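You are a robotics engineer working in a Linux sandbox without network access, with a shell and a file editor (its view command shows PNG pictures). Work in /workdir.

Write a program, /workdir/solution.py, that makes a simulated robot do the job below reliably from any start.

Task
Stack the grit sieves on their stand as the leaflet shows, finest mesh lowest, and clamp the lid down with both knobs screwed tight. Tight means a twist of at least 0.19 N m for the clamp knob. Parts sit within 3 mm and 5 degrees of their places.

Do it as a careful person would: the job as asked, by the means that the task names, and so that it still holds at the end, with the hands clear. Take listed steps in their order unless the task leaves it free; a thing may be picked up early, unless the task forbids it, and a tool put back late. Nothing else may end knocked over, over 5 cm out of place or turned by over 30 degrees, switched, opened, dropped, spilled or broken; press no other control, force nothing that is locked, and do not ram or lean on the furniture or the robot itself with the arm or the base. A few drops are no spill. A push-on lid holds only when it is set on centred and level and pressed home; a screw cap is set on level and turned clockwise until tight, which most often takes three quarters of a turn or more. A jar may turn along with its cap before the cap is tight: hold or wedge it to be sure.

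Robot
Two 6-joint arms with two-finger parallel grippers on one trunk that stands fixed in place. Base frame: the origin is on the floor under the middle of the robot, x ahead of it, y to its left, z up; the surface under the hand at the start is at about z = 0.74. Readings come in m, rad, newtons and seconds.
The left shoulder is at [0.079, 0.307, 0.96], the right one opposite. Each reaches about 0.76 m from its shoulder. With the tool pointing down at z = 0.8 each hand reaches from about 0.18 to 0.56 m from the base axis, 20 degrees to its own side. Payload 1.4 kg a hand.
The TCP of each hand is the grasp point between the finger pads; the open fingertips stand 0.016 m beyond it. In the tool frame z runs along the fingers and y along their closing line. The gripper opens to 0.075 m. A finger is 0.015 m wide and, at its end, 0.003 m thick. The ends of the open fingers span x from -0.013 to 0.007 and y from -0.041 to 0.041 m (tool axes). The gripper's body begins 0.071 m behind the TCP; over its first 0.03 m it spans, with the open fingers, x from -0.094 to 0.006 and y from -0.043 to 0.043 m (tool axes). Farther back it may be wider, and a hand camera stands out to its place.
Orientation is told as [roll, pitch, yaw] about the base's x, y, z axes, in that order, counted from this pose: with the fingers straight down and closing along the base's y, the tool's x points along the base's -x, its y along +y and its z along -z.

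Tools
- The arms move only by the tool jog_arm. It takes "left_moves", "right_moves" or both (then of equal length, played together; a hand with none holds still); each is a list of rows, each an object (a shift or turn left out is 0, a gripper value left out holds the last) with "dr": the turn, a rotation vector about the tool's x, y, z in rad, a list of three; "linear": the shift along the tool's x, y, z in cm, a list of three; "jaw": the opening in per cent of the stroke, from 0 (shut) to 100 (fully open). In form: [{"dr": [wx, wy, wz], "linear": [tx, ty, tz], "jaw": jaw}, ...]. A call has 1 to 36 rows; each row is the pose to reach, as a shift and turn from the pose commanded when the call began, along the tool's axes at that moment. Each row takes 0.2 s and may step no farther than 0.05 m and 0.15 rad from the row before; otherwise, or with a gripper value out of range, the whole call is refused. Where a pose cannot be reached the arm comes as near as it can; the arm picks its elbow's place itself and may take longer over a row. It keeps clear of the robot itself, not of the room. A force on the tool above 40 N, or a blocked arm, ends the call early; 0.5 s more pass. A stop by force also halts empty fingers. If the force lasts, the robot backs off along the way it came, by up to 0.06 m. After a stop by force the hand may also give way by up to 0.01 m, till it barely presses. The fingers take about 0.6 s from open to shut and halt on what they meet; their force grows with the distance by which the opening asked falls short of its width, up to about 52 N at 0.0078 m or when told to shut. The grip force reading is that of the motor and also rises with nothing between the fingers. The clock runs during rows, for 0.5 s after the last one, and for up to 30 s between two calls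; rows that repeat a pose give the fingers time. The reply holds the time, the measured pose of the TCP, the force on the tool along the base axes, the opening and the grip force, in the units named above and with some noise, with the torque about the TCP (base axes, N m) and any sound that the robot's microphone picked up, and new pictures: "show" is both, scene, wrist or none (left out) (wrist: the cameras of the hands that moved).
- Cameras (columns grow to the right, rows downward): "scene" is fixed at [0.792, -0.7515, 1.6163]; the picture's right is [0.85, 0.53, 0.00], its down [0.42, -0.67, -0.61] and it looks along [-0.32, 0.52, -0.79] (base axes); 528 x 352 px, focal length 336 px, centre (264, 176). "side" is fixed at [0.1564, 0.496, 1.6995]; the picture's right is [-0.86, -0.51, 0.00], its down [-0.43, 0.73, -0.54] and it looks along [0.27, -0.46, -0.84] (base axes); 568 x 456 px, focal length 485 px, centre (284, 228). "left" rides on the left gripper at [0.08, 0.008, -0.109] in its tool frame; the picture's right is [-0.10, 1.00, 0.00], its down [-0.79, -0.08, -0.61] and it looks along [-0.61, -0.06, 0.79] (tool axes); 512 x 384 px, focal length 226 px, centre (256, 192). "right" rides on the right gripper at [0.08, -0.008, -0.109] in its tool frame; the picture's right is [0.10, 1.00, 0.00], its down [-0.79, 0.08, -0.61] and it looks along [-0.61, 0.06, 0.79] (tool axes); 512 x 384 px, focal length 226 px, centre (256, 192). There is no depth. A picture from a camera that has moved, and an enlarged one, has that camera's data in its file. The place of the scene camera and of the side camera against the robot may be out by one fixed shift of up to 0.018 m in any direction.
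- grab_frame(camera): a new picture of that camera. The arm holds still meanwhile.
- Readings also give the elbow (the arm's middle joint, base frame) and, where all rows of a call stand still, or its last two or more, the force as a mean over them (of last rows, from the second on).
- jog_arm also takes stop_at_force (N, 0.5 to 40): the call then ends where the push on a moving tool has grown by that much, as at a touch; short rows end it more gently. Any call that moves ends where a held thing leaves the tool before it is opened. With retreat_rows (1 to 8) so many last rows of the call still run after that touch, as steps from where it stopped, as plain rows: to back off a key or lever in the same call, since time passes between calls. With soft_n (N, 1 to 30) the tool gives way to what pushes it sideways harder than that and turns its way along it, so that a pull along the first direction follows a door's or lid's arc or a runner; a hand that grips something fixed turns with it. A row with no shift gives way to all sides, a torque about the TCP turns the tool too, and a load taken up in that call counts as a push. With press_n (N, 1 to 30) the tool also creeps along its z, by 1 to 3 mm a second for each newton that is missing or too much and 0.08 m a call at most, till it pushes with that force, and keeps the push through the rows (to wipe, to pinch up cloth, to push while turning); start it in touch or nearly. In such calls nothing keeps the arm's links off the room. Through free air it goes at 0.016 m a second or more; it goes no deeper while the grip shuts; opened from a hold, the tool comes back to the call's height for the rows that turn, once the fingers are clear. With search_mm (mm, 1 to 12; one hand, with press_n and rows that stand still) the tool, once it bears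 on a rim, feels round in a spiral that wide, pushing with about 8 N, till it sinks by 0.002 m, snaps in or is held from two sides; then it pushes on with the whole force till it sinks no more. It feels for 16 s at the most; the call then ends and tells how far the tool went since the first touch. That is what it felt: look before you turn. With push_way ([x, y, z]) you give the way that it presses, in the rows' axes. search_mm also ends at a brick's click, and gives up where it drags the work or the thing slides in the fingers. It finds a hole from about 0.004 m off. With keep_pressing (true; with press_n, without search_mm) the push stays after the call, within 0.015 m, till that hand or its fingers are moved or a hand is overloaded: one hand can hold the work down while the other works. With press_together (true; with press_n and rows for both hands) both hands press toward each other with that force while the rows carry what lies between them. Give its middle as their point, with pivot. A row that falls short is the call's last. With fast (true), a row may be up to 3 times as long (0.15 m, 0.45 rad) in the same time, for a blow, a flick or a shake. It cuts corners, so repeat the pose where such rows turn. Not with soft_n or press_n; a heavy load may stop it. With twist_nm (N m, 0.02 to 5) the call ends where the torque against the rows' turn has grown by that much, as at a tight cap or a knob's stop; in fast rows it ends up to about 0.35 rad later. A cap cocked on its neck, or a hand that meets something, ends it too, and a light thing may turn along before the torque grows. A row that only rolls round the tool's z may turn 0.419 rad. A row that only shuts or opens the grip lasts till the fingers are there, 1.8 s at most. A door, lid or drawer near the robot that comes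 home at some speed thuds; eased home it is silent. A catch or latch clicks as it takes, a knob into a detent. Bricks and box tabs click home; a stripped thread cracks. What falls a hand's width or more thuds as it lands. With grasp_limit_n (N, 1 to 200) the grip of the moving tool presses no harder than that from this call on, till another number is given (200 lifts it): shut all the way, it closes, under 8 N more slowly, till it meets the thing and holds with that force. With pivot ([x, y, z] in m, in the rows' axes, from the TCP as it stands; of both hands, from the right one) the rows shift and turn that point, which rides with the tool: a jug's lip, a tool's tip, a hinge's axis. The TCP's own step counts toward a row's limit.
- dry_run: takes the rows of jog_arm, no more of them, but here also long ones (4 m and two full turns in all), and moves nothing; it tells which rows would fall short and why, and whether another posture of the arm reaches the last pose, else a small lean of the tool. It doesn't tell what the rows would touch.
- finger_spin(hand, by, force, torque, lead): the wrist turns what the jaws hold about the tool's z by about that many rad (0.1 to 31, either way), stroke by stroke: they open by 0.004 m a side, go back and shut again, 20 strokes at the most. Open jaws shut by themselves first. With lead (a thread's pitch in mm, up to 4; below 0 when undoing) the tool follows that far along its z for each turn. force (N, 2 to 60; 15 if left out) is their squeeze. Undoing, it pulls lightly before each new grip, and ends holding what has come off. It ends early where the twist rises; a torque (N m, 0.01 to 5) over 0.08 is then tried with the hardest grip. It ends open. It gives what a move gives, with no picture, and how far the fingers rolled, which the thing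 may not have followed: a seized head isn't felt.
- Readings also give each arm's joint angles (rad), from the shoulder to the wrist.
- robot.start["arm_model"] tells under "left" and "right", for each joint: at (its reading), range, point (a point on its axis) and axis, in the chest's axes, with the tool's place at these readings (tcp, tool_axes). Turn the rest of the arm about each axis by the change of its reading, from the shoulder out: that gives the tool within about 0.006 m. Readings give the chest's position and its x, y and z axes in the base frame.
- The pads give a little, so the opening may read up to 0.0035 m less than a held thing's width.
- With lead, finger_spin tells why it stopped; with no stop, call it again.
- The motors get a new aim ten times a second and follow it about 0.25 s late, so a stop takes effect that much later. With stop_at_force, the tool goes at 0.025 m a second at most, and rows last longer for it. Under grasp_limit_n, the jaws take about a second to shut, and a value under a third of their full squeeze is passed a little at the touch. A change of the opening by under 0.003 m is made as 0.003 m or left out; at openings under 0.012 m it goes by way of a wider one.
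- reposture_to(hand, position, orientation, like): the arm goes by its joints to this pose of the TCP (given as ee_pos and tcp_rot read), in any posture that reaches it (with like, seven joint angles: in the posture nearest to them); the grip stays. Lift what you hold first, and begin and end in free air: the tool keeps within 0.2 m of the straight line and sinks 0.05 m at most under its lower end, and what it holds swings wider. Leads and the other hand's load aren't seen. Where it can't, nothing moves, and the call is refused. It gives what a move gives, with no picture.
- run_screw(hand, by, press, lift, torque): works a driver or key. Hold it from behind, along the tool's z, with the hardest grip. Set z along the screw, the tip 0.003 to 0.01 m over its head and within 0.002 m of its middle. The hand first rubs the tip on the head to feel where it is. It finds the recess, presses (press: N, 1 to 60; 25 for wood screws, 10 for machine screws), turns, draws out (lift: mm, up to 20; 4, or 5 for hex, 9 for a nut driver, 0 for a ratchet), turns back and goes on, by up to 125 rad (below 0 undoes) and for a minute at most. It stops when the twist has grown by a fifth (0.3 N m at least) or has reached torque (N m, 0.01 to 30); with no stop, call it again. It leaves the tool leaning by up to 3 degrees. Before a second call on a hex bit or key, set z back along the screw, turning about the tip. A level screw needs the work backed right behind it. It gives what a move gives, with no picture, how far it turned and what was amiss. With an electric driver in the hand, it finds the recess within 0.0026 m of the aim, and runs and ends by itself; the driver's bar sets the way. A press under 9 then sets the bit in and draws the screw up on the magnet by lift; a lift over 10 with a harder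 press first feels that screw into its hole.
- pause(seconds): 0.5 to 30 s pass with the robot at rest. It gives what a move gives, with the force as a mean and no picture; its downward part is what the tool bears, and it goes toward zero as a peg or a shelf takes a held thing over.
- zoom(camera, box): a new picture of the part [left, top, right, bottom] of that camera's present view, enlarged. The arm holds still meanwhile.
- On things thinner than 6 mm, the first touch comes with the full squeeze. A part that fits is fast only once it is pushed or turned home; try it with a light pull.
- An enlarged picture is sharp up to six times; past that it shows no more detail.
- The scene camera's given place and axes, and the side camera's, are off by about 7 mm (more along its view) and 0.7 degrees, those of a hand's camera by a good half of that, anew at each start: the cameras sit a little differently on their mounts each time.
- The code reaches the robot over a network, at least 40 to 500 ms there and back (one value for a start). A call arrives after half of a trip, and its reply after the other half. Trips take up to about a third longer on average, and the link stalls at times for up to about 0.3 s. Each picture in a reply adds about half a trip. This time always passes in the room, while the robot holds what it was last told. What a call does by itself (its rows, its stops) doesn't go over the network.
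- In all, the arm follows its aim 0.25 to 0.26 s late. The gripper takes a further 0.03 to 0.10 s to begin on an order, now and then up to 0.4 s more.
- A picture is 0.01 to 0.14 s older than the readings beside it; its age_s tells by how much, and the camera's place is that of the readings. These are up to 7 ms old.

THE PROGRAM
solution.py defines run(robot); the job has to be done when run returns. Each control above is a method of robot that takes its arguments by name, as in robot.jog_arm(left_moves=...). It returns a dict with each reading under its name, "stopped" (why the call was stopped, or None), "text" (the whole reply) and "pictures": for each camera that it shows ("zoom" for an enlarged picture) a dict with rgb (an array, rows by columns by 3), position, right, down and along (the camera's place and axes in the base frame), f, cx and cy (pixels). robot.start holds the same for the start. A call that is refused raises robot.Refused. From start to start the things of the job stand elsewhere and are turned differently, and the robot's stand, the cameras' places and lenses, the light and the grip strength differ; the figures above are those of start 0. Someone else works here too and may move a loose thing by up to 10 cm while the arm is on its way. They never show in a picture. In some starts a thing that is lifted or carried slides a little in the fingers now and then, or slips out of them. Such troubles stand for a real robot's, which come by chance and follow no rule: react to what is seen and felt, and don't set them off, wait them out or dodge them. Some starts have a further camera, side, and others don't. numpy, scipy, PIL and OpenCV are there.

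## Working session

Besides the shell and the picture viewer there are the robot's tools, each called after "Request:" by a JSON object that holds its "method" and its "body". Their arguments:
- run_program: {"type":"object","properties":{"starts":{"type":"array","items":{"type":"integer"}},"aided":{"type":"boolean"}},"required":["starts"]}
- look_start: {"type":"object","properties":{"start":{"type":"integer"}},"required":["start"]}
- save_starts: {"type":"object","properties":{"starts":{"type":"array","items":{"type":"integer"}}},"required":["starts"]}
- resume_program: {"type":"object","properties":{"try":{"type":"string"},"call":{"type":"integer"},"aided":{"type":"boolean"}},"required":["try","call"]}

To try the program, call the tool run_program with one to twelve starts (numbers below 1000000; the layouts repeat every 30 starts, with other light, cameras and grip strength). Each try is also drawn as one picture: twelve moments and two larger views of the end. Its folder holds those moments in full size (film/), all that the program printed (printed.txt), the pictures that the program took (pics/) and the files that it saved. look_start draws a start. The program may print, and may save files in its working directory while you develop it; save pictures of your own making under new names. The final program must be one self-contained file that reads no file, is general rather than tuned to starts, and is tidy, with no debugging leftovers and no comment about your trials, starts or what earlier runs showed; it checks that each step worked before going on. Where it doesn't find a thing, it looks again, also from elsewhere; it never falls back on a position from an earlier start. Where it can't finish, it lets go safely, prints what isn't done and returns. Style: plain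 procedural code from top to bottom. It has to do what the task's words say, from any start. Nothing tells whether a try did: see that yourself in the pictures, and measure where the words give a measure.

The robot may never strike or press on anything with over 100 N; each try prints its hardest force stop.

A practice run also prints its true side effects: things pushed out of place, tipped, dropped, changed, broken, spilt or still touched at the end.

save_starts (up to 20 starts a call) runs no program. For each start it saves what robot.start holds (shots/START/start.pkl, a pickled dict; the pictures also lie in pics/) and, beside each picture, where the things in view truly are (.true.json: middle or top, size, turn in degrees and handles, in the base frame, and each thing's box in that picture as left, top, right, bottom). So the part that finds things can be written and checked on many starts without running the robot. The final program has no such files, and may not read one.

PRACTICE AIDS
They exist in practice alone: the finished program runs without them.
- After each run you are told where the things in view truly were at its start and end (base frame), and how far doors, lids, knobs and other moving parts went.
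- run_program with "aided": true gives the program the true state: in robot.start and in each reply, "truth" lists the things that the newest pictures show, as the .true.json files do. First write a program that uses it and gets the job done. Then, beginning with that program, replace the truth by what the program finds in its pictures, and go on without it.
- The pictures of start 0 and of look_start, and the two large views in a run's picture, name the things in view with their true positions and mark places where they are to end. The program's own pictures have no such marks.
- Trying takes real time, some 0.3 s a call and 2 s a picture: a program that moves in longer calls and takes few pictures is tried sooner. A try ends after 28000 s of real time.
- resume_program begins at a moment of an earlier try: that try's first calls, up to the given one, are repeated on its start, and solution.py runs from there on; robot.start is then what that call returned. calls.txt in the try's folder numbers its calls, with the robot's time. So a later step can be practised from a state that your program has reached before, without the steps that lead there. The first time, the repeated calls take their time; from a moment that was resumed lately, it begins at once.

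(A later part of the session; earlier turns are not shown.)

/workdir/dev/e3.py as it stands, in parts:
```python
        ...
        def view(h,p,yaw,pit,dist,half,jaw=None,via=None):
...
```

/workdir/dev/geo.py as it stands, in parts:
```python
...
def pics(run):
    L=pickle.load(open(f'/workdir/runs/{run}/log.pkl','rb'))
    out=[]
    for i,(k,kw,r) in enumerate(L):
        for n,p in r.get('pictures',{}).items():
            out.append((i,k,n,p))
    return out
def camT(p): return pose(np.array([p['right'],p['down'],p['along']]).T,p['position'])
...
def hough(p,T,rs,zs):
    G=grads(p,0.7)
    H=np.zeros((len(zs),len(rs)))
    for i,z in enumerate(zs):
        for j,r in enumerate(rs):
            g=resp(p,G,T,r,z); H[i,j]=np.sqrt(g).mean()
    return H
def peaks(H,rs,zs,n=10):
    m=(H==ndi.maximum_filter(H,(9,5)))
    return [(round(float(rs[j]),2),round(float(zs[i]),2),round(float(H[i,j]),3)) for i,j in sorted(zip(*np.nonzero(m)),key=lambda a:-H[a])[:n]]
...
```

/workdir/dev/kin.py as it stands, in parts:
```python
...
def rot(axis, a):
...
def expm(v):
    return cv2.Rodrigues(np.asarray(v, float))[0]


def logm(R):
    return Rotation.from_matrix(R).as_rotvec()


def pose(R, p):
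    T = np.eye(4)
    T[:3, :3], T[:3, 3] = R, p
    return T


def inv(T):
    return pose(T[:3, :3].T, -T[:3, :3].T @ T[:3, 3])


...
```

View /tmp/m.png

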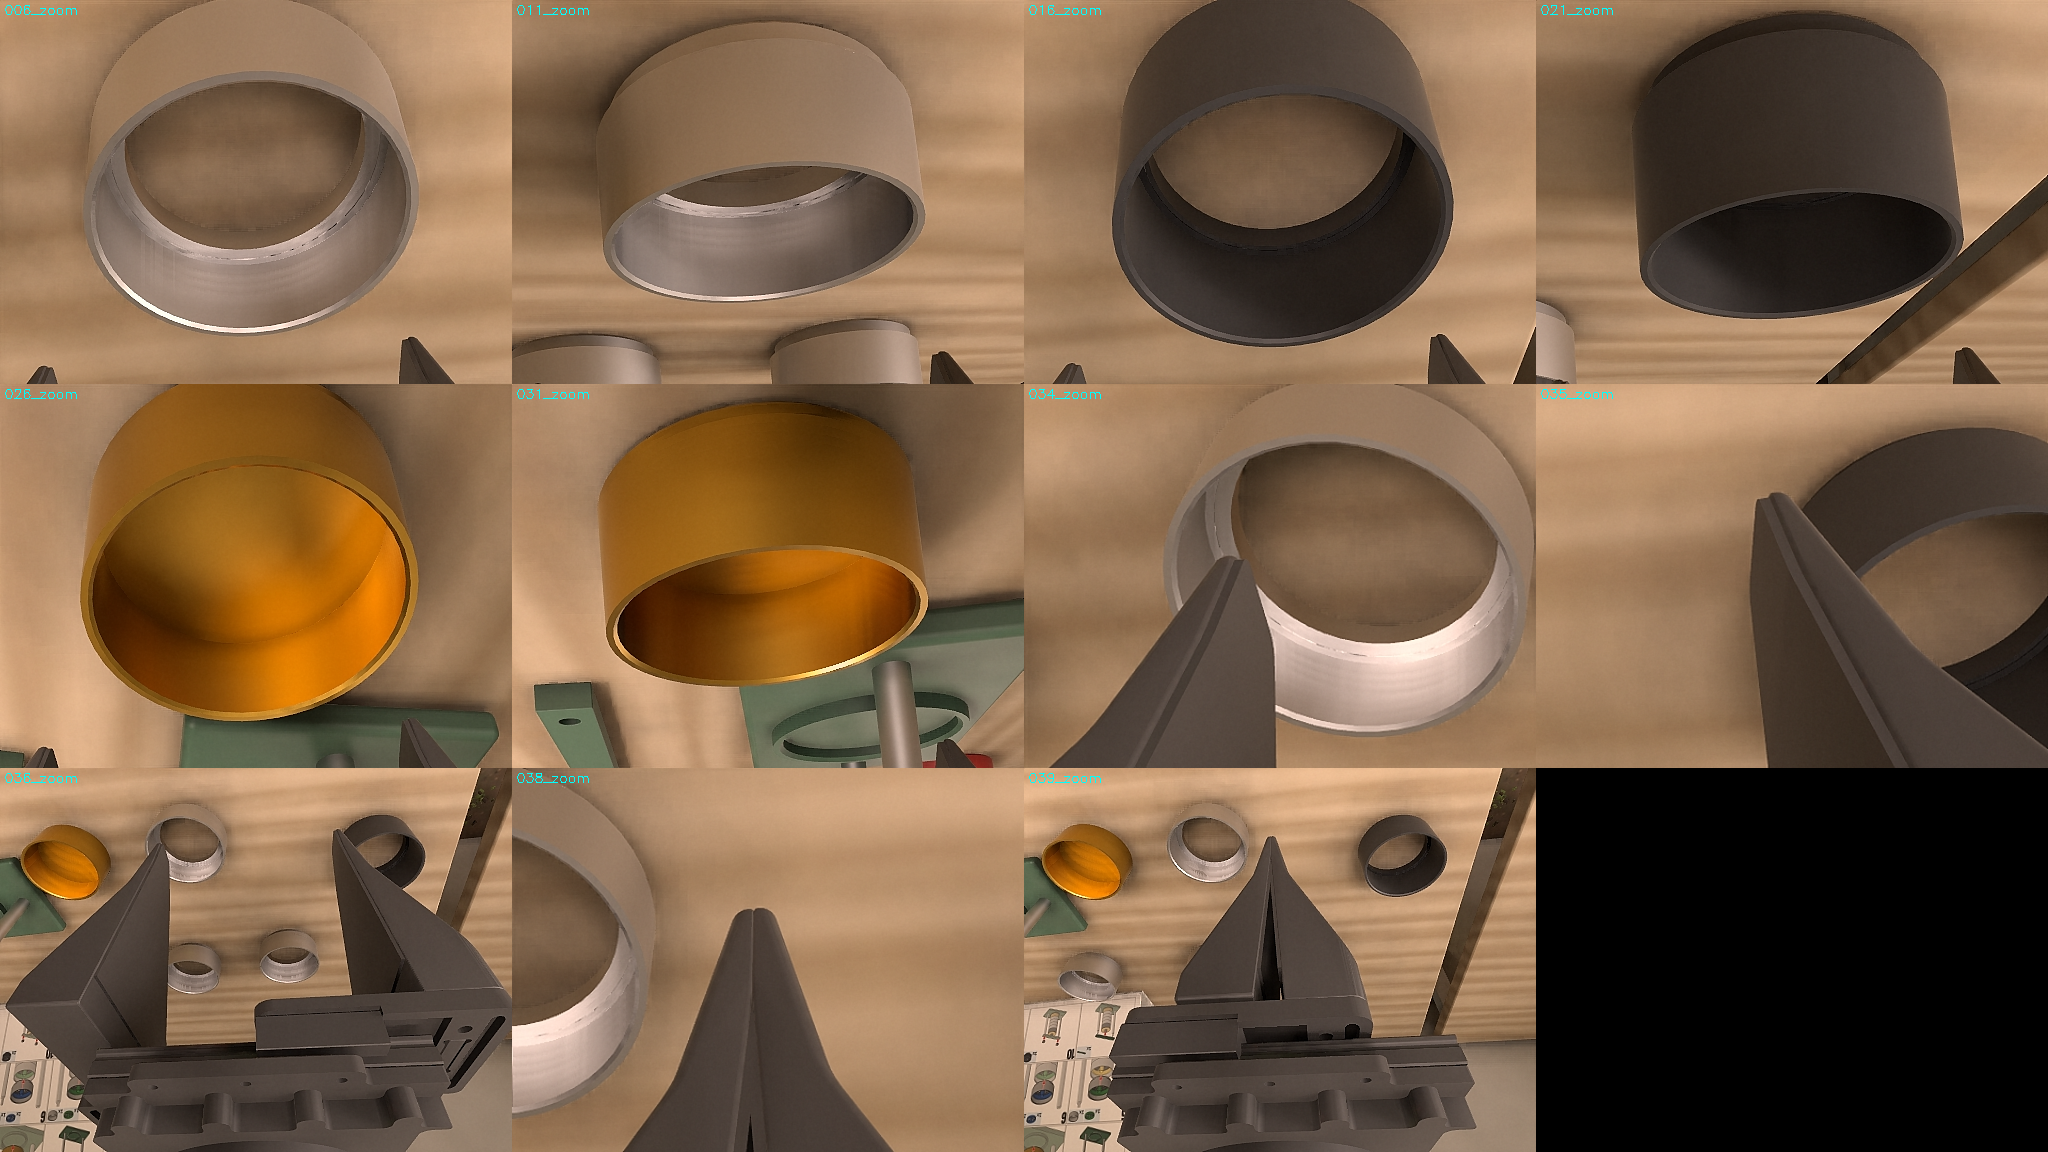

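View /tmp/m2.png

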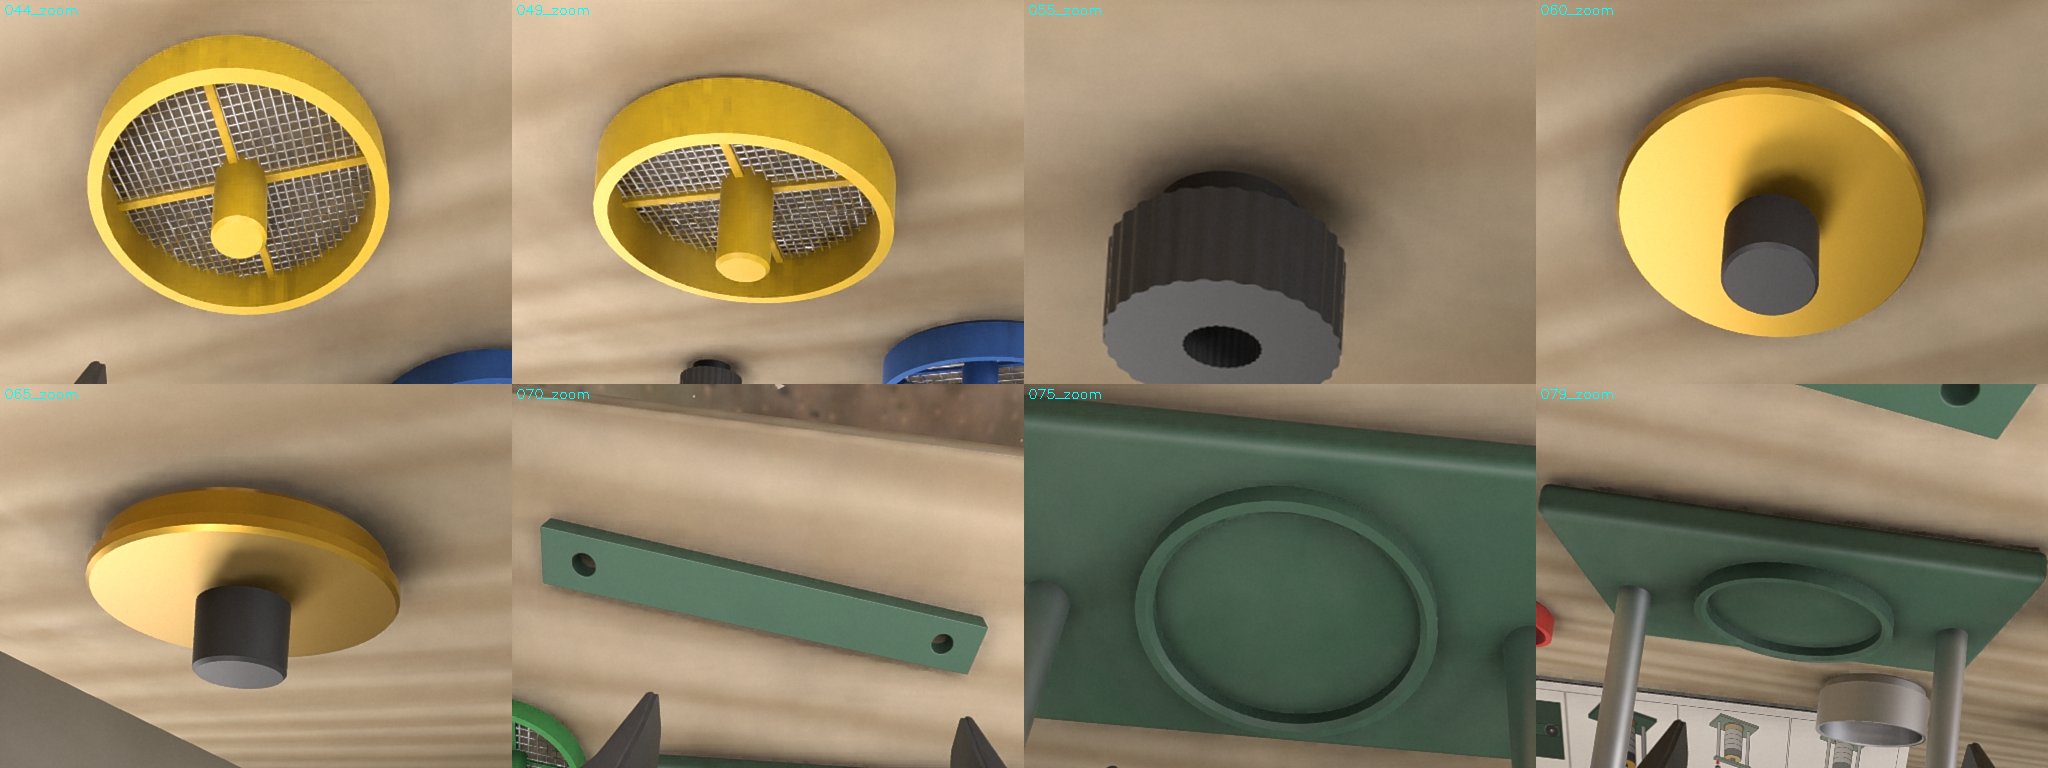

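```bash
cd /workdir/dev; cat > track.py <<'E'
def turned(*profile, at=0.0):
    """A solid of revolution from its closed (radius, height) profile in mm, outer side going up."""
    return {'at': np.array([at, 0.0, 0.0]), 'profile': np.array(profile, float) / 1000}


def ring_shape(height, *inside):
    return {'turned': [turned((38.5, 0), (38.5, 6), (42, 6), (42, height), (40.3, height), (39.1, height - 1.2), *inside)]}


def blocked(shape, points, eye):
    """Which of the points the shape hides from the eye (all in the shape's frame)."""
    ray = eye - points
    ray /= np.linalg.norm(ray, axis=1)[:, None]
    hit = np.zeros(len(points), bool)
    with np.errstate(all='ignore'):
        for solid in shape['turned']:
            p, profile = points - solid['at'], solid['profile']
            a, b, c = (ray[:, :2] ** 2).sum(1), (p[:, :2] * ray[:, :2]).sum(1), (p[:, :2] ** 2).sum(1)
            for (r0, z0), (r1, z1) in zip(profile, np.roll(profile, -1, 0)):
                if z0 == z1:
                    t = (z0 - p[:, 2]) / ray[:, 2]
                    r = np.sqrt(a * t * t + 2 * b * t + c)
                    hit |= (t > 4e-4) & (r > min(r0, r1)) & (r < max(r0, r1))
                elif r0 or r1:
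                    k = (r1 - r0) / (z1 - z0)
                    m, n = r0 + k * (p[:, 2] - z0), k * ray[:, 2]
                    qa, qb, qc = a - n * n, b - m * n, c - m * m
                    root = np.sqrt(qb * qb - qa * qc)
                    for t in ((-qb - root) / qa, (-qb + root) / qa):
                        z = p[:, 2] + t * ray[:, 2]
                        hit |= (t > 4e-4) & (z > min(z0, z1)) & (z < max(z0, z1))
        if 'box' in shape:
            t = (shape['box'][:, None] - points) / ray
            enter, leave = t.min(0).max(1), t.max(0).min(1)
            hit |= (leave > np.maximum(enter, 0) + 4e-4)
    return hit


def outline(shape, eye, spacing):
    """Points and directions of the edges of a shape that are seen from the eye."""
    points, ways = [], []

    def add_line(a, b):
        n = max(2, int(np.linalg.norm(b - a) / spacing))
        points.append(a + np.outer((np.arange(n) + 0.5) / n, b - a))
        ways.append(np.tile((b - a) / np.linalg.norm(b - a), (n, 1)))

    for solid in shape['turned']:
        profile, e = solid['profile'], eye - solid['at']
        for (r, z), (r1, z1) in zip(profile, np.roll(profile, -1, 0)):
            if r > 0:
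                n = max(12, int(2 * np.pi * r / spacing))
                a = (np.arange(n) + 0.5) * 2 * np.pi / n
                points.append(solid['at'] + np.c_[r * np.cos(a), r * np.sin(a), np.full(n, z)])
                ways.append(np.c_[-np.sin(a), np.cos(a), np.zeros(n)])
            if r == r1 and z1 > z and 0 < r < np.hypot(*e[:2]) and not solid.get('hole'):
                for side in (-1, 1):
                    a = np.arctan2(e[1], e[0]) + side * np.arccos(r / np.hypot(*e[:2]))
                    foot = solid['at'] + [r * np.cos(a), r * np.sin(a), z]
                    add_line(foot, foot + [0, 0, z1 - z])
    for a, b in shape.get('lines', ()):
        add_line(a, b)
    points, ways = np.vstack(points), np.vstack(ways)
    seen = ~blocked(shape, points, eye)
    return points[seen], ways[seen]


def carry(T, points):
    return points @ T[:3, :3].T + T[:3, 3]


def pixels(view, points):
    """Picture coordinates of points given in the camera's frame."""
    return points[..., :2] / np.maximum(points[..., 2:], 1e-3) * view['f'] + view['centre']


def sample(image, uv):
    uv = uv.astype(np.float32)
    return cv2.remap(image, uv[..., 0], uv[..., 1], cv2.INTER_LINEAR, borderMode=cv2.BORDER_CONSTANT)


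def make_view(picture):
    rgb = np.asarray(picture['rgb'])
    smooth = cv2.GaussianBlur(np.log(rgb.astype(np.float32) + 25), (0, 0), 0.7)
    gx, gy = (cv2.Scharr(smooth, cv2.CV_32F, i, 1 - i) / 32 for i in (1, 0))
    xx, yy, xy = (gx * gx).sum(2), (gy * gy).sum(2), (gx * gy).sum(2)
    grain = float(np.clip(np.sqrt(np.percentile(xx + yy, 35)), 0.003, 0.02))
    size = np.sqrt(xx + yy)
    angle = 0.5 * np.arctan2(2 * xy, xx - yy)
    grid = np.dstack(np.meshgrid(np.arange(rgb.shape[1]), np.arange(rgb.shape[0])))
    step = np.dstack([np.cos(angle), np.sin(angle)])
    crest = (size >= sample(size, grid + step)) & (size >= sample(size, grid - step))
    field = np.dstack([xx - yy, 2 * xy]) * (crest / (xx + yy + (5 * grain) ** 2))[..., None]
    return {'rgb': rgb, 'f': picture['f'], 'centre': np.array([picture['cx'], picture['cy']]) - 0.5,
            'gx': gx, 'gy': gy, 'grain': grain, 'field': field.astype(np.float32),
            'free': np.ones(rgb.shape[:2], np.float32)}


def seen_edges(view, shape, T, spacing, covers=()):
    """Edge points of a shape at T in the camera's frame, with their pixels and picture normals."""
    eye = inv(T)[:3, 3]
    points, ways = outline(shape, eye, spacing * np.linalg.norm(eye) / view['f'])
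    total = len(points)
    points, ways = carry(T, points), ways @ T[:3, :3].T
    uv = pixels(view, points)
    keep = (points[:, 2] > 0.03) & (sample(view['free'], uv[None])[0] > 0.99)
    for cover, place in covers:
        keep &= ~blocked(cover, carry(inv(place), points), inv(place)[:3, 3])
    along = pixels(view, points + 1e-4 * ways) - uv
    normals = along[:, ::-1] * [1, -1] / np.maximum(np.linalg.norm(along, axis=1), 1e-9)[:, None]
    return points[keep], uv[keep], normals[keep], keep.sum() / max(total, 1)


def sweep(view, shape, T, shifts, blur, covers=()):
    """How well the shape's edges match the picture for each shift of T."""
    points, _, normals, share = seen_edges(view, shape, T, 5, covers)
    if len(points) < 12:
        return np.zeros(len(shifts))
    pick = np.linspace(0, len(points) - 1, min(len(points), 160)).astype(int)
    points, normals = points[pick], normals[pick]
    if blur not in view:
        view[blur] = cv2.GaussianBlur(view['field'] * view['free'][..., None], (0, 0), blur) * (2.5 * blur)
    found = sample(view[blur], pixels(view, points[None] + shifts[:, None]))
    fit = found[..., 0] * (normals[:, 0] ** 2 - normals[:, 1] ** 2) + found[..., 1] * 2 * normals[:, 0] * normals[:, 1]
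    return np.clip(fit, -0.3, 0.9).mean(1)


def crests(view, uv, normals, reach):
    """Offsets and strengths of the picture's edges across each model edge."""
    steps = np.arange(-reach, reach + 0.1, 0.5)
    line = uv[:, None] + normals[:, None] * steps[None, :, None]
    along = normals[:, None, ::-1] * [1, -1]
    gx, gy = (sum(sample(view[g], line + k * along) for k in (-1.5, 0, 1.5)) / 3 for g in ('gx', 'gy'))
    nx, ny = normals[:, 0, None, None], normals[:, 1, None, None]
    across, aslant = np.linalg.norm(gx * nx + gy * ny, axis=2), np.linalg.norm(gx * ny - gy * nx, axis=2)
    a, b, c = across[:, :-2], across[:, 1:-1], across[:, 2:]
    around = (np.roll(across, 5, 1) + np.roll(across, -5, 1))[:, 1:-1] / 2
    power = np.maximum(b - 1.5 * aslant[:, 1:-1] - 0.4 * np.minimum(around, b), 0)
    strength = ((b > a) & (b >= c)) * power ** 2 / (power ** 2 + (2.5 * view['grain']) ** 2)
    offset = steps[1:-1] + 0.25 * np.clip((a - c) / np.minimum(a - 2 * b + c, -1e-9), -2, 2)
    best = np.argsort(-strength, axis=1)[:, :6]
    return np.take_along_axis(offset, best, 1), np.take_along_axis(strength, best, 1)


def nudged(T, step, pivot):
    turn = expm(step[3:])
    return pose(turn @ T[:3, :3], pivot + turn @ (T[:3, 3] - pivot) + step[:3])


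def refine(view, shape, start, guess, shift_sd, turn_sd, covers=()):
    """Pull the shape's edges onto the picture's; `guess` with its spreads is the prior."""
    T, middle = start, shape['middle']
    prior = np.diag([shift_sd ** -2.0] * 3 + [turn_sd ** -2.0] * 3)
    for reach, widths, tries in ((9, (1.2, 0.9, 0.7), 60), (4, (0.8, 0.6, 0.5, 0.5), 1)):
        points, uv, normals, share = seen_edges(view, shape, T, 4, covers)
        if len(points) < 12:
            return None
        offset, strength = crests(view, uv, normals, reach)
        pivot = carry(T, middle)
        slope = np.c_[normals, -(normals * points[:, :2]).sum(1) / points[:, 2]] * view['f'] / points[:, 2:]
        J = np.c_[slope, np.cross(points - pivot, slope)]
        bias = np.r_[pivot - carry(guess, middle), logm(T[:3, :3] @ guess[:3, :3].T)]
        weight = min(1.0, 60 / len(J))
        spread = np.linalg.cholesky(np.linalg.inv(J.T @ J / len(J) / 1.3 ** 2 + prior))
        steps = np.random.default_rng(1).normal(size=(tries, 6)) @ spread.T
        steps[0] = 0
        for i, width in enumerate(np.repeat(widths, 3)):
            miss = offset[None] - (steps @ J.T)[..., None]
            vote = strength * np.exp(-0.5 * (miss / width) ** 2)
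            score = vote.max(2).mean(1)
            if i in (3, 6):
                keep = np.argsort(-score + 0.004 * (((bias + steps) @ prior) * (bias + steps)).sum(1))[:8]
                steps, miss, vote = steps[keep], miss[keep], vote[keep]
            vote *= weight / width ** 2 / (vote.sum(2, keepdims=True) + 0.15)
            info = (J.T[None] * vote.sum(2)[:, None]) @ J
            pull = (vote * miss).sum(2) @ J - (bias + steps) @ prior
            steps = steps + np.linalg.solve(info + prior, pull[..., None])[..., 0]
        merit = score - 0.004 * (((bias + steps) @ prior) * (bias + steps)).sum(1)
        best = np.argmax(merit)
        T = nudged(T, steps[best], pivot)
    return {'T': T, 'score': score[best], 'merit': merit[best], 'info': info[best], 'share': share, 'points': len(J)}


def locate(view, shape, guess, shift_sd, turn_sd, covers=()):
    """The best fit of a shape near its guessed pose in the camera's frame, or None."""
    middle = carry(guess, shape['middle'])
    far = np.linalg.norm(middle)
    pixel = far / view['f']
    reach = 2.5 * shift_sd
    step = max(2 * pixel, reach / 14)
    ray = middle / far
    right = np.cross([0, 1, 0], ray) / np.linalg.norm(np.cross([0, 1, 0], ray))
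    deep_step = max(step * far / shape['radius'] * 0.8, reach / 4)
    wide, deep = (np.arange(-int(reach / s), int(reach / s) + 1) * s for s in (step, deep_step))
    grid = np.stack(np.meshgrid(wide, wide, deep, indexing='ij'), -1)
    shifts = grid.reshape(-1, 3) @ np.array([right, np.cross(ray, right), ray])
    match = sweep(view, shape, guess, shifts, round(max(1.3, 0.7 * step / pixel), 1), covers).reshape(grid.shape[:3])
    tops = np.flatnonzero((match == ndimage.maximum_filter(match, 3)) & (match > 0.6 * match.max()))
    fits = [refine(view, shape, pose(guess[:3, :3], guess[:3, 3] + shifts[i]), guess, shift_sd, turn_sd, covers)
            for i in tops[np.argsort(-match.ravel()[tops])[:3]]]
    return max((fit for fit in fits if fit), key=lambda fit: fit['merit'], default=None)
E
cat > shapes.py <<'E'
def box_lines(x, y, z0, z1):
    corners = np.array([(x, y), (-x, y), (-x, -y), (x, -y)])
    return [(np.r_[a, z], np.r_[b, z]) for z in (z0, z1) for a, b in zip(corners, np.roll(corners, 1, 0))]

PX=0.075
def build_shapes(g):
    def ring(h,*inside): return {'turned': [turned((g['rs'], 0), (g['rs'], g['hs']), (42, g['hs']), (42, h), (g['rf'], h), (g['ri'], h - g['ch']), *inside)]}
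    S={'frame':ring(36,(g['ri'],g['lz']),(g['lr'],g['lz']),(g['lr'],g['lz2']),(g['rs2'],g['lz2']),(g['rs2'],0)),
    'collar':ring(44,(g['ri'],g['cz']),(g['rs2'],g['cz']),(g['rs2'],0)),
    'pan':{'turned': [turned((0,0),(g['rs'], 0), (g['rs'], g['ps']), (42, g['ps']), (42, 34), (g['rf'], 34), (g['ri'], 34 - g['ch']), (g['ri'],g['pz']),(0,g['pz']))]},
    'insert':{'turned':[turned((g['io'],0),(g['io'],g['ih']),(g['ii'],g['ih']),(g['ii'],0)),turned((0,g['pb']),(g['pr'],g['pb']),(g['pr'],24-g['pc']),(g['pr']-g['pc'],24),(0,24))]},
    'lid':{'turned':[turned((0,0),(g['rs'],0),(g['rs'],g['ls']),(42,g['ls']),(42,g['lt']-g['lc']),(42-g['lc'],g['lt']),(g['kr'],g['lt']),(g['kr'],30-g['kc']),(g['kr']-g['kc'],30),(0,30))]},
    'knob':{'turned':[turned((g['nb'],0),(g['nb'],g['nz']),(g['nr'],g['nz']),(g['nr'],15),(g['nh'],15),(g['nh'],0))]},
    'bar':{'turned':[turned((g['bh'],12),(0,12),at=x*g['bx']/1000) for x in (-1,1)],'lines':box_lines(0.095,0.012,0,0.012),'box':np.array([[-0.095,-0.012,0],[0.095,0.012,0.012]])},
    'stand':{'turned':[turned((g['so'],g['sb']),(g['so'],g['sh']),(g['si']+g['sc'],g['sh']),(g['si'],g['sh']-g['sc']),(g['si'],g['sb']))]+[turned((0,g['sb']),(g['tr'],g['sb']),(g['tr'],g['tz']),(g['ur'],g['tz']),(g['ur'],246-g['uc']),(g['ur']-g['uc'],246),(0,246),at=x*g['bx']/1000) for x in (-1,1)],'box':np.array([[-0.1,-0.06,0],[0.1,0.06,g['sb']/1000]])}}
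    for n,z,r in (('frame',.03,.042),('collar',.038,.042),('pan',.03,.042),('insert',.012,.038),('lid',.012,.042),('knob',.012,.013),('bar',.012,.07),('stand',.05,.08)):
        S[n]['middle']=np.array([0,0,z]);S[n]['radius']=r
    return S
G0=dict(rs=38.5,hs=6,rf=40.3,ri=39.1,ch=1.2,lz=8,lr=33,lz2=6,rs2=36,cz=8,ps=4,pz=5,io=38.5,ih=14,ii=35,pb=3,pr=7,pc=1,ls=6,lt=10,lc=1,kr=12,kc=1,nb=8,nz=4,nr=12.8,nh=4.2,bh=4.8,bx=75,so=43,si=39.2,sc=1,sb=12,sh=16,tr=7,tz=216,ur=4,uc=1)
E
cat > /tmp/a.py <<'E'
import sys,time; sys.path.insert(0,'/workdir/dev')
from geo import *
from scipy import ndimage
exec(open('/workdir/dev/track.py').read());exec(open('/workdir/dev/shapes.py').read())
Z=[p for i,k,n,p in pics('003_start0') if n=='zoom']; Z2=[p for i,k,n,p in pics('004_start0') if n=='zoom']; Z3=[p for i,k,n,p in pics('005_start0') if n=='zoom']
W2=[p for i,k,n,p in pics('004_start0') if n=='right']
f1,f2,pan,col,ins,lid,k1,k2,bar,st=(0.396,0.216,0),(0.602,0.314,0),(0.406,0.072,0),(0.435,0.42,0),(0.353,-0.45,0),(0.6,-0.593,0),(0.301,-0.288,0),(0.461,-0.519,0),(0.312,-0.134,83),(0.46,-0.093,-88)
D=[('frame',Z[0],f1),('frame',Z2[0],f2),('frame',Z3[0],f1),('frame',Z3[1],f1),('pan',Z[1],pan),('pan',Z3[4],pan),('pan',Z3[5],pan),('collar',Z[2],col),('collar',Z3[2],col),('collar',Z3[3],col),
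('insert',Z[3],ins),('insert',Z3[11],ins),('insert',Z3[12],ins),('lid',Z[5],lid),('lid',Z3[14],lid),('lid',Z3[15],lid),('knob',Z[4],k1),('knob',Z3[13],k2),('bar',Z3[16],bar),('stand',Z3[17],st),('stand',Z3[18],st),('stand',Z2[5],st),('stand',W2[1],st),('stand',Z2[6],st)]
S=build_shapes(G0)
out=[];ims=[]
def overlay(v,shape,T,k=1):
    im=cv2.resize(v['rgb'][:,:,::-1],None,fx=k,fy=k,interpolation=cv2.INTER_CUBIC)
    for a in (seen_edges(v,shape,T,8)[1]+.5)*k-.5: cv2.circle(im,tuple(np.round(a*16).astype(int)),10,(0,255,0),-1,cv2.LINE_AA,4)
    return im
for n,p,c in D:
    t=time.time();v=make_view(p);C=camT(p);g=inv(C)@pose(rot(2,np.radians(c[2])),[c[0],c[1],0.74])
    f=locate(v,S[n],g,0.005,0.04)
    W=C@f['T'];print(n,1000*(W[:3,3]-[c[0],c[1],.74]).round(4),np.degrees(W[:2,2]).round(1),round(f['score'],2),f['points'],round(v['grain'],4),round(time.time()-t,2))
    out.append((n,p,f['T'],g));ims.append(overlay(v,S[n],f['T']))
pickle.dump(out,open('/tmp/geo.pkl','wb'))
cv2.imwrite('/tmp/m.png',np.vstack([np.hstack(ims[i:i+4]) for i in range(12,24,4)]))
E
time python3 /tmp/a.py
```

```text
frame [-2.6 -0.7  1.3] [-0.3 -0.1] 0.65 853 0.008 0.19
frame [-1.9 -4.4  0.3] [-0.5  1.1] 0.51 1002 0.0076 0.14
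frame [-2.2 -2.6  0.4] [-0.4  0.6] 0.52 1085 0.0074 0.16
frame [-1.4 -3.9 -0. ] [-0.7  1.3] 0.52 991 0.0085 0.11
pan [-4.1 -1.9  2.3] [0.2 0.1] 0.74 643 0.0084 0.1
pan [-3.6  1.6  1.1] [0.4 0.4] 0.61 833 0.0091 0.13
pan [-3.3  2.5 -0.8] [1.  0.2] 0.55 829 0.0103 0.11
collar [-3.1 -0.1  1.3] [-0.3 -0. ] 0.6 837 0.0074 0.14
collar [-2.4 -0.7  0.1] [-0.4  0.3] 0.52 989 0.0083 0.13
collar [-1.1 -0.8 -0.4] [-0.7  0.8] 0.55 852 0.0107 0.1
insert [ 2.6 -3.6 -6.3] [-0.4  2.6] 0.72 599 0.0062 0.1
insert [ 4.4 -8.  -2.9] [-0.3  2.5] 0.66 727 0.0072 0.15
insert [ 5.  -9.3  4.4] [-0.9  1.6] 0.67 675 0.0074 0.09
lid [ 7.8 -7.1  4.2] [-0.8  2.1] 0.54 472 0.0073 0.11
lid [  7.8 -10.5   3.1] [-0.8  2.7] 0.57 699 0.0061 0.09
lid [ 6.1 -7.1  9.1] [-1.2  1.5] 0.5 639 0.0072 0.13
knob [ 4.7 -2.5 -5.6] [-2.5  1.9] 0.49 240 0.0044 0.06
knob [ 3.6 -8.6  5.1] [-0.8  2.1] 0.41 320 0.0054 0.09
bar [13.9 -4.3 -8.7] [-3.9  1.2] 0.83 354 0.0075 0.15
stand [ 5.7  3.4 13.3] [-1.8  0.3] 0.25 866 0.0091 0.18
stand [ 1.1  2.8 13. ] [-2.8 -0.5] 0.16 647 0.0106 0.18
stand [ 8.1 -8.9  5.1] [-1.8  0.6] 0.32 147 0.007 0.1
stand [ 9.9 -8.2  5.7] [-2.3 -1. ] 0.38 332 0.0153 0.04
stand [ 0.1 -4.3 -1.5] [-0.9  2.5] 0.22 716 0.0095 0.21
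real	0m4.463s
user	0m3.385s
sys	0m0.475s
```

View /tmp/m.png

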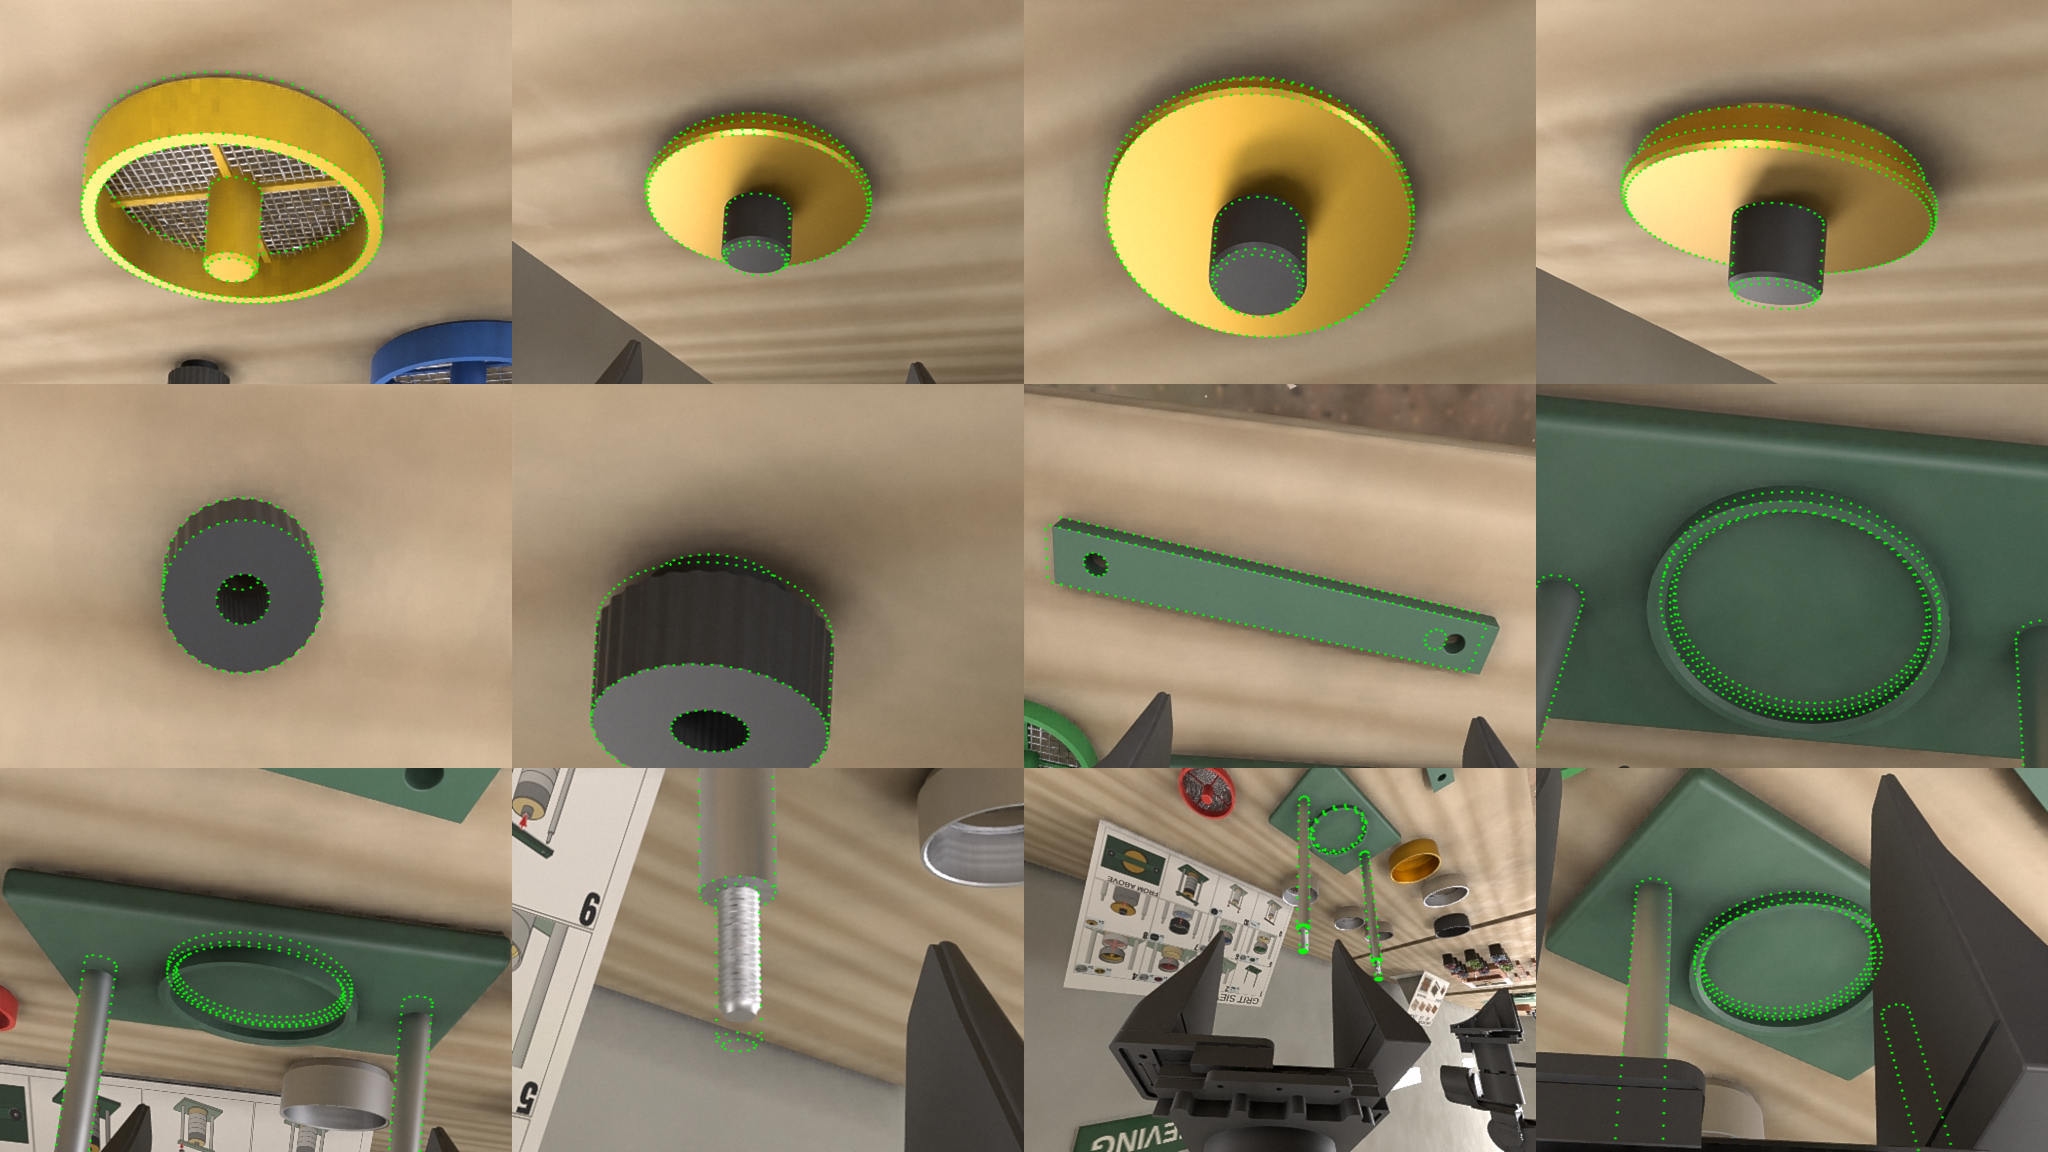

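```bash
cd /workdir/dev; cat > /tmp/b.py <<'E'
import sys,time,json; sys.path.insert(0,'/workdir/dev')
from geo import *
from scipy import ndimage
exec(open('/workdir/dev/track.py').read());exec(open('/workdir/dev/shapes.py').read())
D=pickle.load(open('/tmp/geo.pkl','rb'))
V=[make_view(d[1]) for d in D];Ts=[d[2] for d in D]
g=dict(G0); g.update(ih=13,lt=12,ls=8,tz=221,sb=15,sh=20,so=44,si=39.5)
def ev(g,names,wide=False,keep=False):
    S=build_shapes(g);sc=[]
    for i,d in enumerate(D):
        if d[0] in names:
            f=locate(V[i],S[d[0]],Ts[i],0.004,0.02) if wide else refine(V[i],S[d[0]],Ts[i],Ts[i],0.004,0.02)
            sc.append(f['score'])
            if keep: Ts[i]=f['T']
    return np.mean(sc)
groups={'a':[(('frame','collar','pan'),['rf','ri','ch']),(('frame',),['lz','lr','lz2','rs2']),(('frame','collar'),['hs','rs']),(('collar',),['cz']),(('pan',),['ps','pz']),(('knob',),['nb','nz','nr','nh'])],
'b':[(('insert',),['ih','ii','pb','pr','pc']),(('lid',),['lt','ls','lc','kr','kc']),(('bar',),['bh','bx']),(('stand',),['so','si','sh','sc','tz','tr','ur','uc','sb','bx'])]}[sys.argv[1]]
for rnd,steps in enumerate((np.arange(-2,2.1,.5),np.arange(-.6,.61,.2))):
  for names,ks in groups:
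    ev(g,names,True,True)
    for k in ks:
        st=steps*(0.4 if k in('rf','ri','ch','pc','lc','kc','sc','uc','ur','nh','tr','nr') else 1)
        sc=[ev({**g,k:g[k]+s},names) for s in st]
        g[k]=round(float(g[k]+st[int(np.argmax(sc))]),2); ev(g,names,False,True)
        if rnd: print(k,g[k],np.round(sc,3))
print({k:g[k] for n,ks in groups for k in ks})
pickle.dump((g,Ts),open(f'/tmp/geo_{sys.argv[1]}.pkl','wb'))
E
export OMP_NUM_THREADS=1 OPENBLAS_NUM_THREADS=1; python3 /tmp/b.py a > /tmp/oa & python3 /tmp/b.py b > /tmp/ob; wait; cat /tmp/oa /tmp/ob
```

```text
rf 40.18 [0.569 0.601 0.641 0.671 0.679 0.663 0.627]
ri 39.18 [0.575 0.614 0.652 0.679 0.686 0.668 0.634]
ch 1.08 [0.638 0.659 0.676 0.686 0.688 0.68  0.665]
lz 8.0 [0.581 0.602 0.641 0.662 0.657 0.654 0.638]
lr 33.0 [0.574 0.601 0.638 0.662 0.634 0.602 0.576]
lz2 7.7 [0.648 0.653 0.653 0.662 0.678 0.669 0.658]
rs2 37.5 [0.676 0.673 0.676 0.678 0.663 0.642 0.637]
hs 7.5 [0.656 0.658 0.664 0.671 0.664 0.65  0.631]
rs 38.0 [0.626 0.625 0.661 0.671 0.666 0.664 0.665]
cz 8.2 [0.609 0.604 0.619 0.66  0.664 0.654 0.637]
ps 1.4 [0.786 0.777 0.76  0.749 0.745 0.743 0.741]
pz 4.0 [0.756 0.768 0.782 0.786 0.774 0.761 0.753]
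nb 5.4 [0.539 0.538 0.535 0.532 0.531 0.529 0.528]
nz 5.2 [0.494 0.501 0.495 0.539 0.545 0.52  0.516]
nr 12.8 [0.501 0.528 0.542 0.545 0.533 0.511 0.483]
nh 4.2 [0.427 0.445 0.501 0.545 0.504 0.451 0.425]
{'rf': 40.18, 'ri': 39.18, 'ch': 1.08, 'lz': 8.0, 'lr': 33.0, 'lz2': 7.7, 'rs2': 37.5, 'hs': 7.5, 'rs': 38.0, 'cz': 8.2, 'ps': 1.4, 'pz': 4.0, 'nb': 5.4, 'nz': 5.2, 'nr': 12.8, 'nh': 4.2}
ih 12.5 [0.664 0.677 0.689 0.698 0.689 0.666 0.684]
ii 35.0 [0.49  0.509 0.603 0.698 0.602 0.462 0.409]
pb 1.5 [0.697 0.696 0.698 0.698 0.697 0.696 0.696]
pr 7.0 [0.671 0.687 0.694 0.698 0.691 0.676 0.669]
pc 2.04 [0.694 0.694 0.696 0.698 0.701 0.704 0.706]
lt 11.5 [0.519 0.563 0.648 0.699 0.64  0.557 0.53 ]
ls 8.0 [0.629 0.642 0.675 0.699 0.664 0.64  0.633]
lc 1.0 [0.554 0.607 0.667 0.699 0.684 0.627 0.562]
kr 13.0 [0.538 0.576 0.671 0.699 0.615 0.553 0.526]
kc 1.0 [0.654 0.674 0.691 0.699 0.695 0.681 0.661]
bh 3.2 [0.856 0.856 0.853 0.851 0.847 0.847 0.842]
bx 76.0 [0.853 0.855 0.855 0.856 0.854 0.855 0.852]
so 45.1 [0.427 0.428 0.427 0.426 0.422 0.421 0.423]
si 41.5 [0.399 0.408 0.422 0.428 0.425 0.417 0.406]
sh 21.8 [0.423 0.432 0.434 0.428 0.417 0.4   0.389]
sc 0.04 [0.45  0.451 0.446 0.434 0.42  0.408 0.401]
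tz 220.5 [0.434 0.442 0.449 0.451 0.451 0.445 0.439]
tr 7.36 [0.454 0.454 0.451 0.451 0.445 0.434 0.421]
ur 3.92 [0.457 0.45  0.458 0.455 0.442 0.44  0.438]
uc 1.08 [0.454 0.456 0.458 0.458 0.459 0.459 0.458]
sb 17.2 [0.419 0.435 0.451 0.459 0.459 0.451 0.438]
bx 76.0 [0.44  0.448 0.458 0.459 0.453 0.455 0.451]
{'ih': 12.5, 'ii': 35.0, 'pb': 1.5, 'pr': 7.0, 'pc': 2.04, 'lt': 11.5, 'ls': 8.0, 'lc': 1.0, 'kr': 13.0, 'kc': 1.0, 'bh': 3.2, 'bx': 76.0, 'so': 45.1, 'si': 41.5, 'sh': 21.8, 'sc': 0.04, 'tz': 220.5, 'tr': 7.36, 'ur': 3.92, 'uc': 1.08, 'sb': 17.2}
```

```bash
cd /workdir/dev; cat > /tmp/c.py <<'E'
import sys,time,json; sys.path.insert(0,'/workdir/dev')
from geo import *
from scipy import ndimage
exec(open('/workdir/dev/track.py').read());exec(open('/workdir/dev/shapes.py').read())
D=pickle.load(open('/tmp/geo.pkl','rb'))
g=dict(G0); g.update(rf=40.2,ri=39.2,ch=1.0,lz=8,lz2=7.7,rs2=36,hs=8,rs=38.5,ps=4,pz=4,nb=8,nz=5,ih=12.5,pb=2,lt=11.5,ls=8,kr=13,bx=76,bh=4.8,so=46,si=42.6,sh=22,sc=1,tz=220,tr=7,sb=16)
S=build_shapes(g)
def overlay(v,shape,T,k=1):
    im=cv2.resize(v['rgb'][:,:,::-1],None,fx=k,fy=k,interpolation=cv2.INTER_CUBIC)
    for a in (seen_edges(v,shape,T,9)[1]+.5)*k-.5: cv2.circle(im,tuple(np.round(a*16).astype(int)),10,(0,255,0),-1,cv2.LINE_AA,4)
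    return im
ims=[]
for i in (3,6,9,17,19,20):
    n,p,T,G=D[i];v=make_view(p)
    v['rgb']=(255*(v['rgb']/255.)**0.7).astype(np.uint8)
    f=locate(v,S[n],G,0.006,0.03); print(n,f['score'])
    ims.append(overlay(v,S[n],f['T'],1.3))
cv2.imwrite('/tmp/m.png',np.vstack([np.hstack(ims[i:i+3]) for i in (0,3)]))
# stand: hough for ring
for i in (19,20,23):
    n,p,T,G=D[i];v=make_view(p)
    f=locate(v,S[n],G,0.006,0.03); print((camT(p)@f['T'])[:3,3],f['score'])
    rs,zs=np.arange(36,50,.1),np.arange(10,28,.2)
    print(peaks(hough(p,f['T'],rs,zs),rs,zs,6))
E
python3 /tmp/c.py
```

```text
frame 0.6323536771692851
pan 0.6339725758762765
collar 0.665682174958469
knob 0.445569259171934
stand 0.2808849209162918
stand 0.2676100454619508
[ 0.4646 -0.0893  0.7524] 0.2808849209162918
[(42.4, 20.6, 0.706), (40.8, 22.0, 0.701), (40.3, 17.8, 0.698), (40.7, 18.2, 0.695), (46.1, 21.6, 0.674), (39.5, 16.4, 0.646)]
[ 0.4623 -0.0904  0.7543] 0.2676100454619508
[(40.0, 19.0, 0.753), (42.5, 22.2, 0.729), (45.5, 21.6, 0.722), (38.9, 19.8, 0.699), (47.0, 16.2, 0.681), (45.4, 15.0, 0.668)]
[ 0.4627 -0.094   0.7345] 0.24227250713698845
[(40.6, 18.0, 0.761), (42.8, 20.6, 0.746), (43.7, 15.0, 0.715), (40.4, 22.8, 0.712), (40.9, 22.4, 0.696), (41.9, 16.8, 0.689)]
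```

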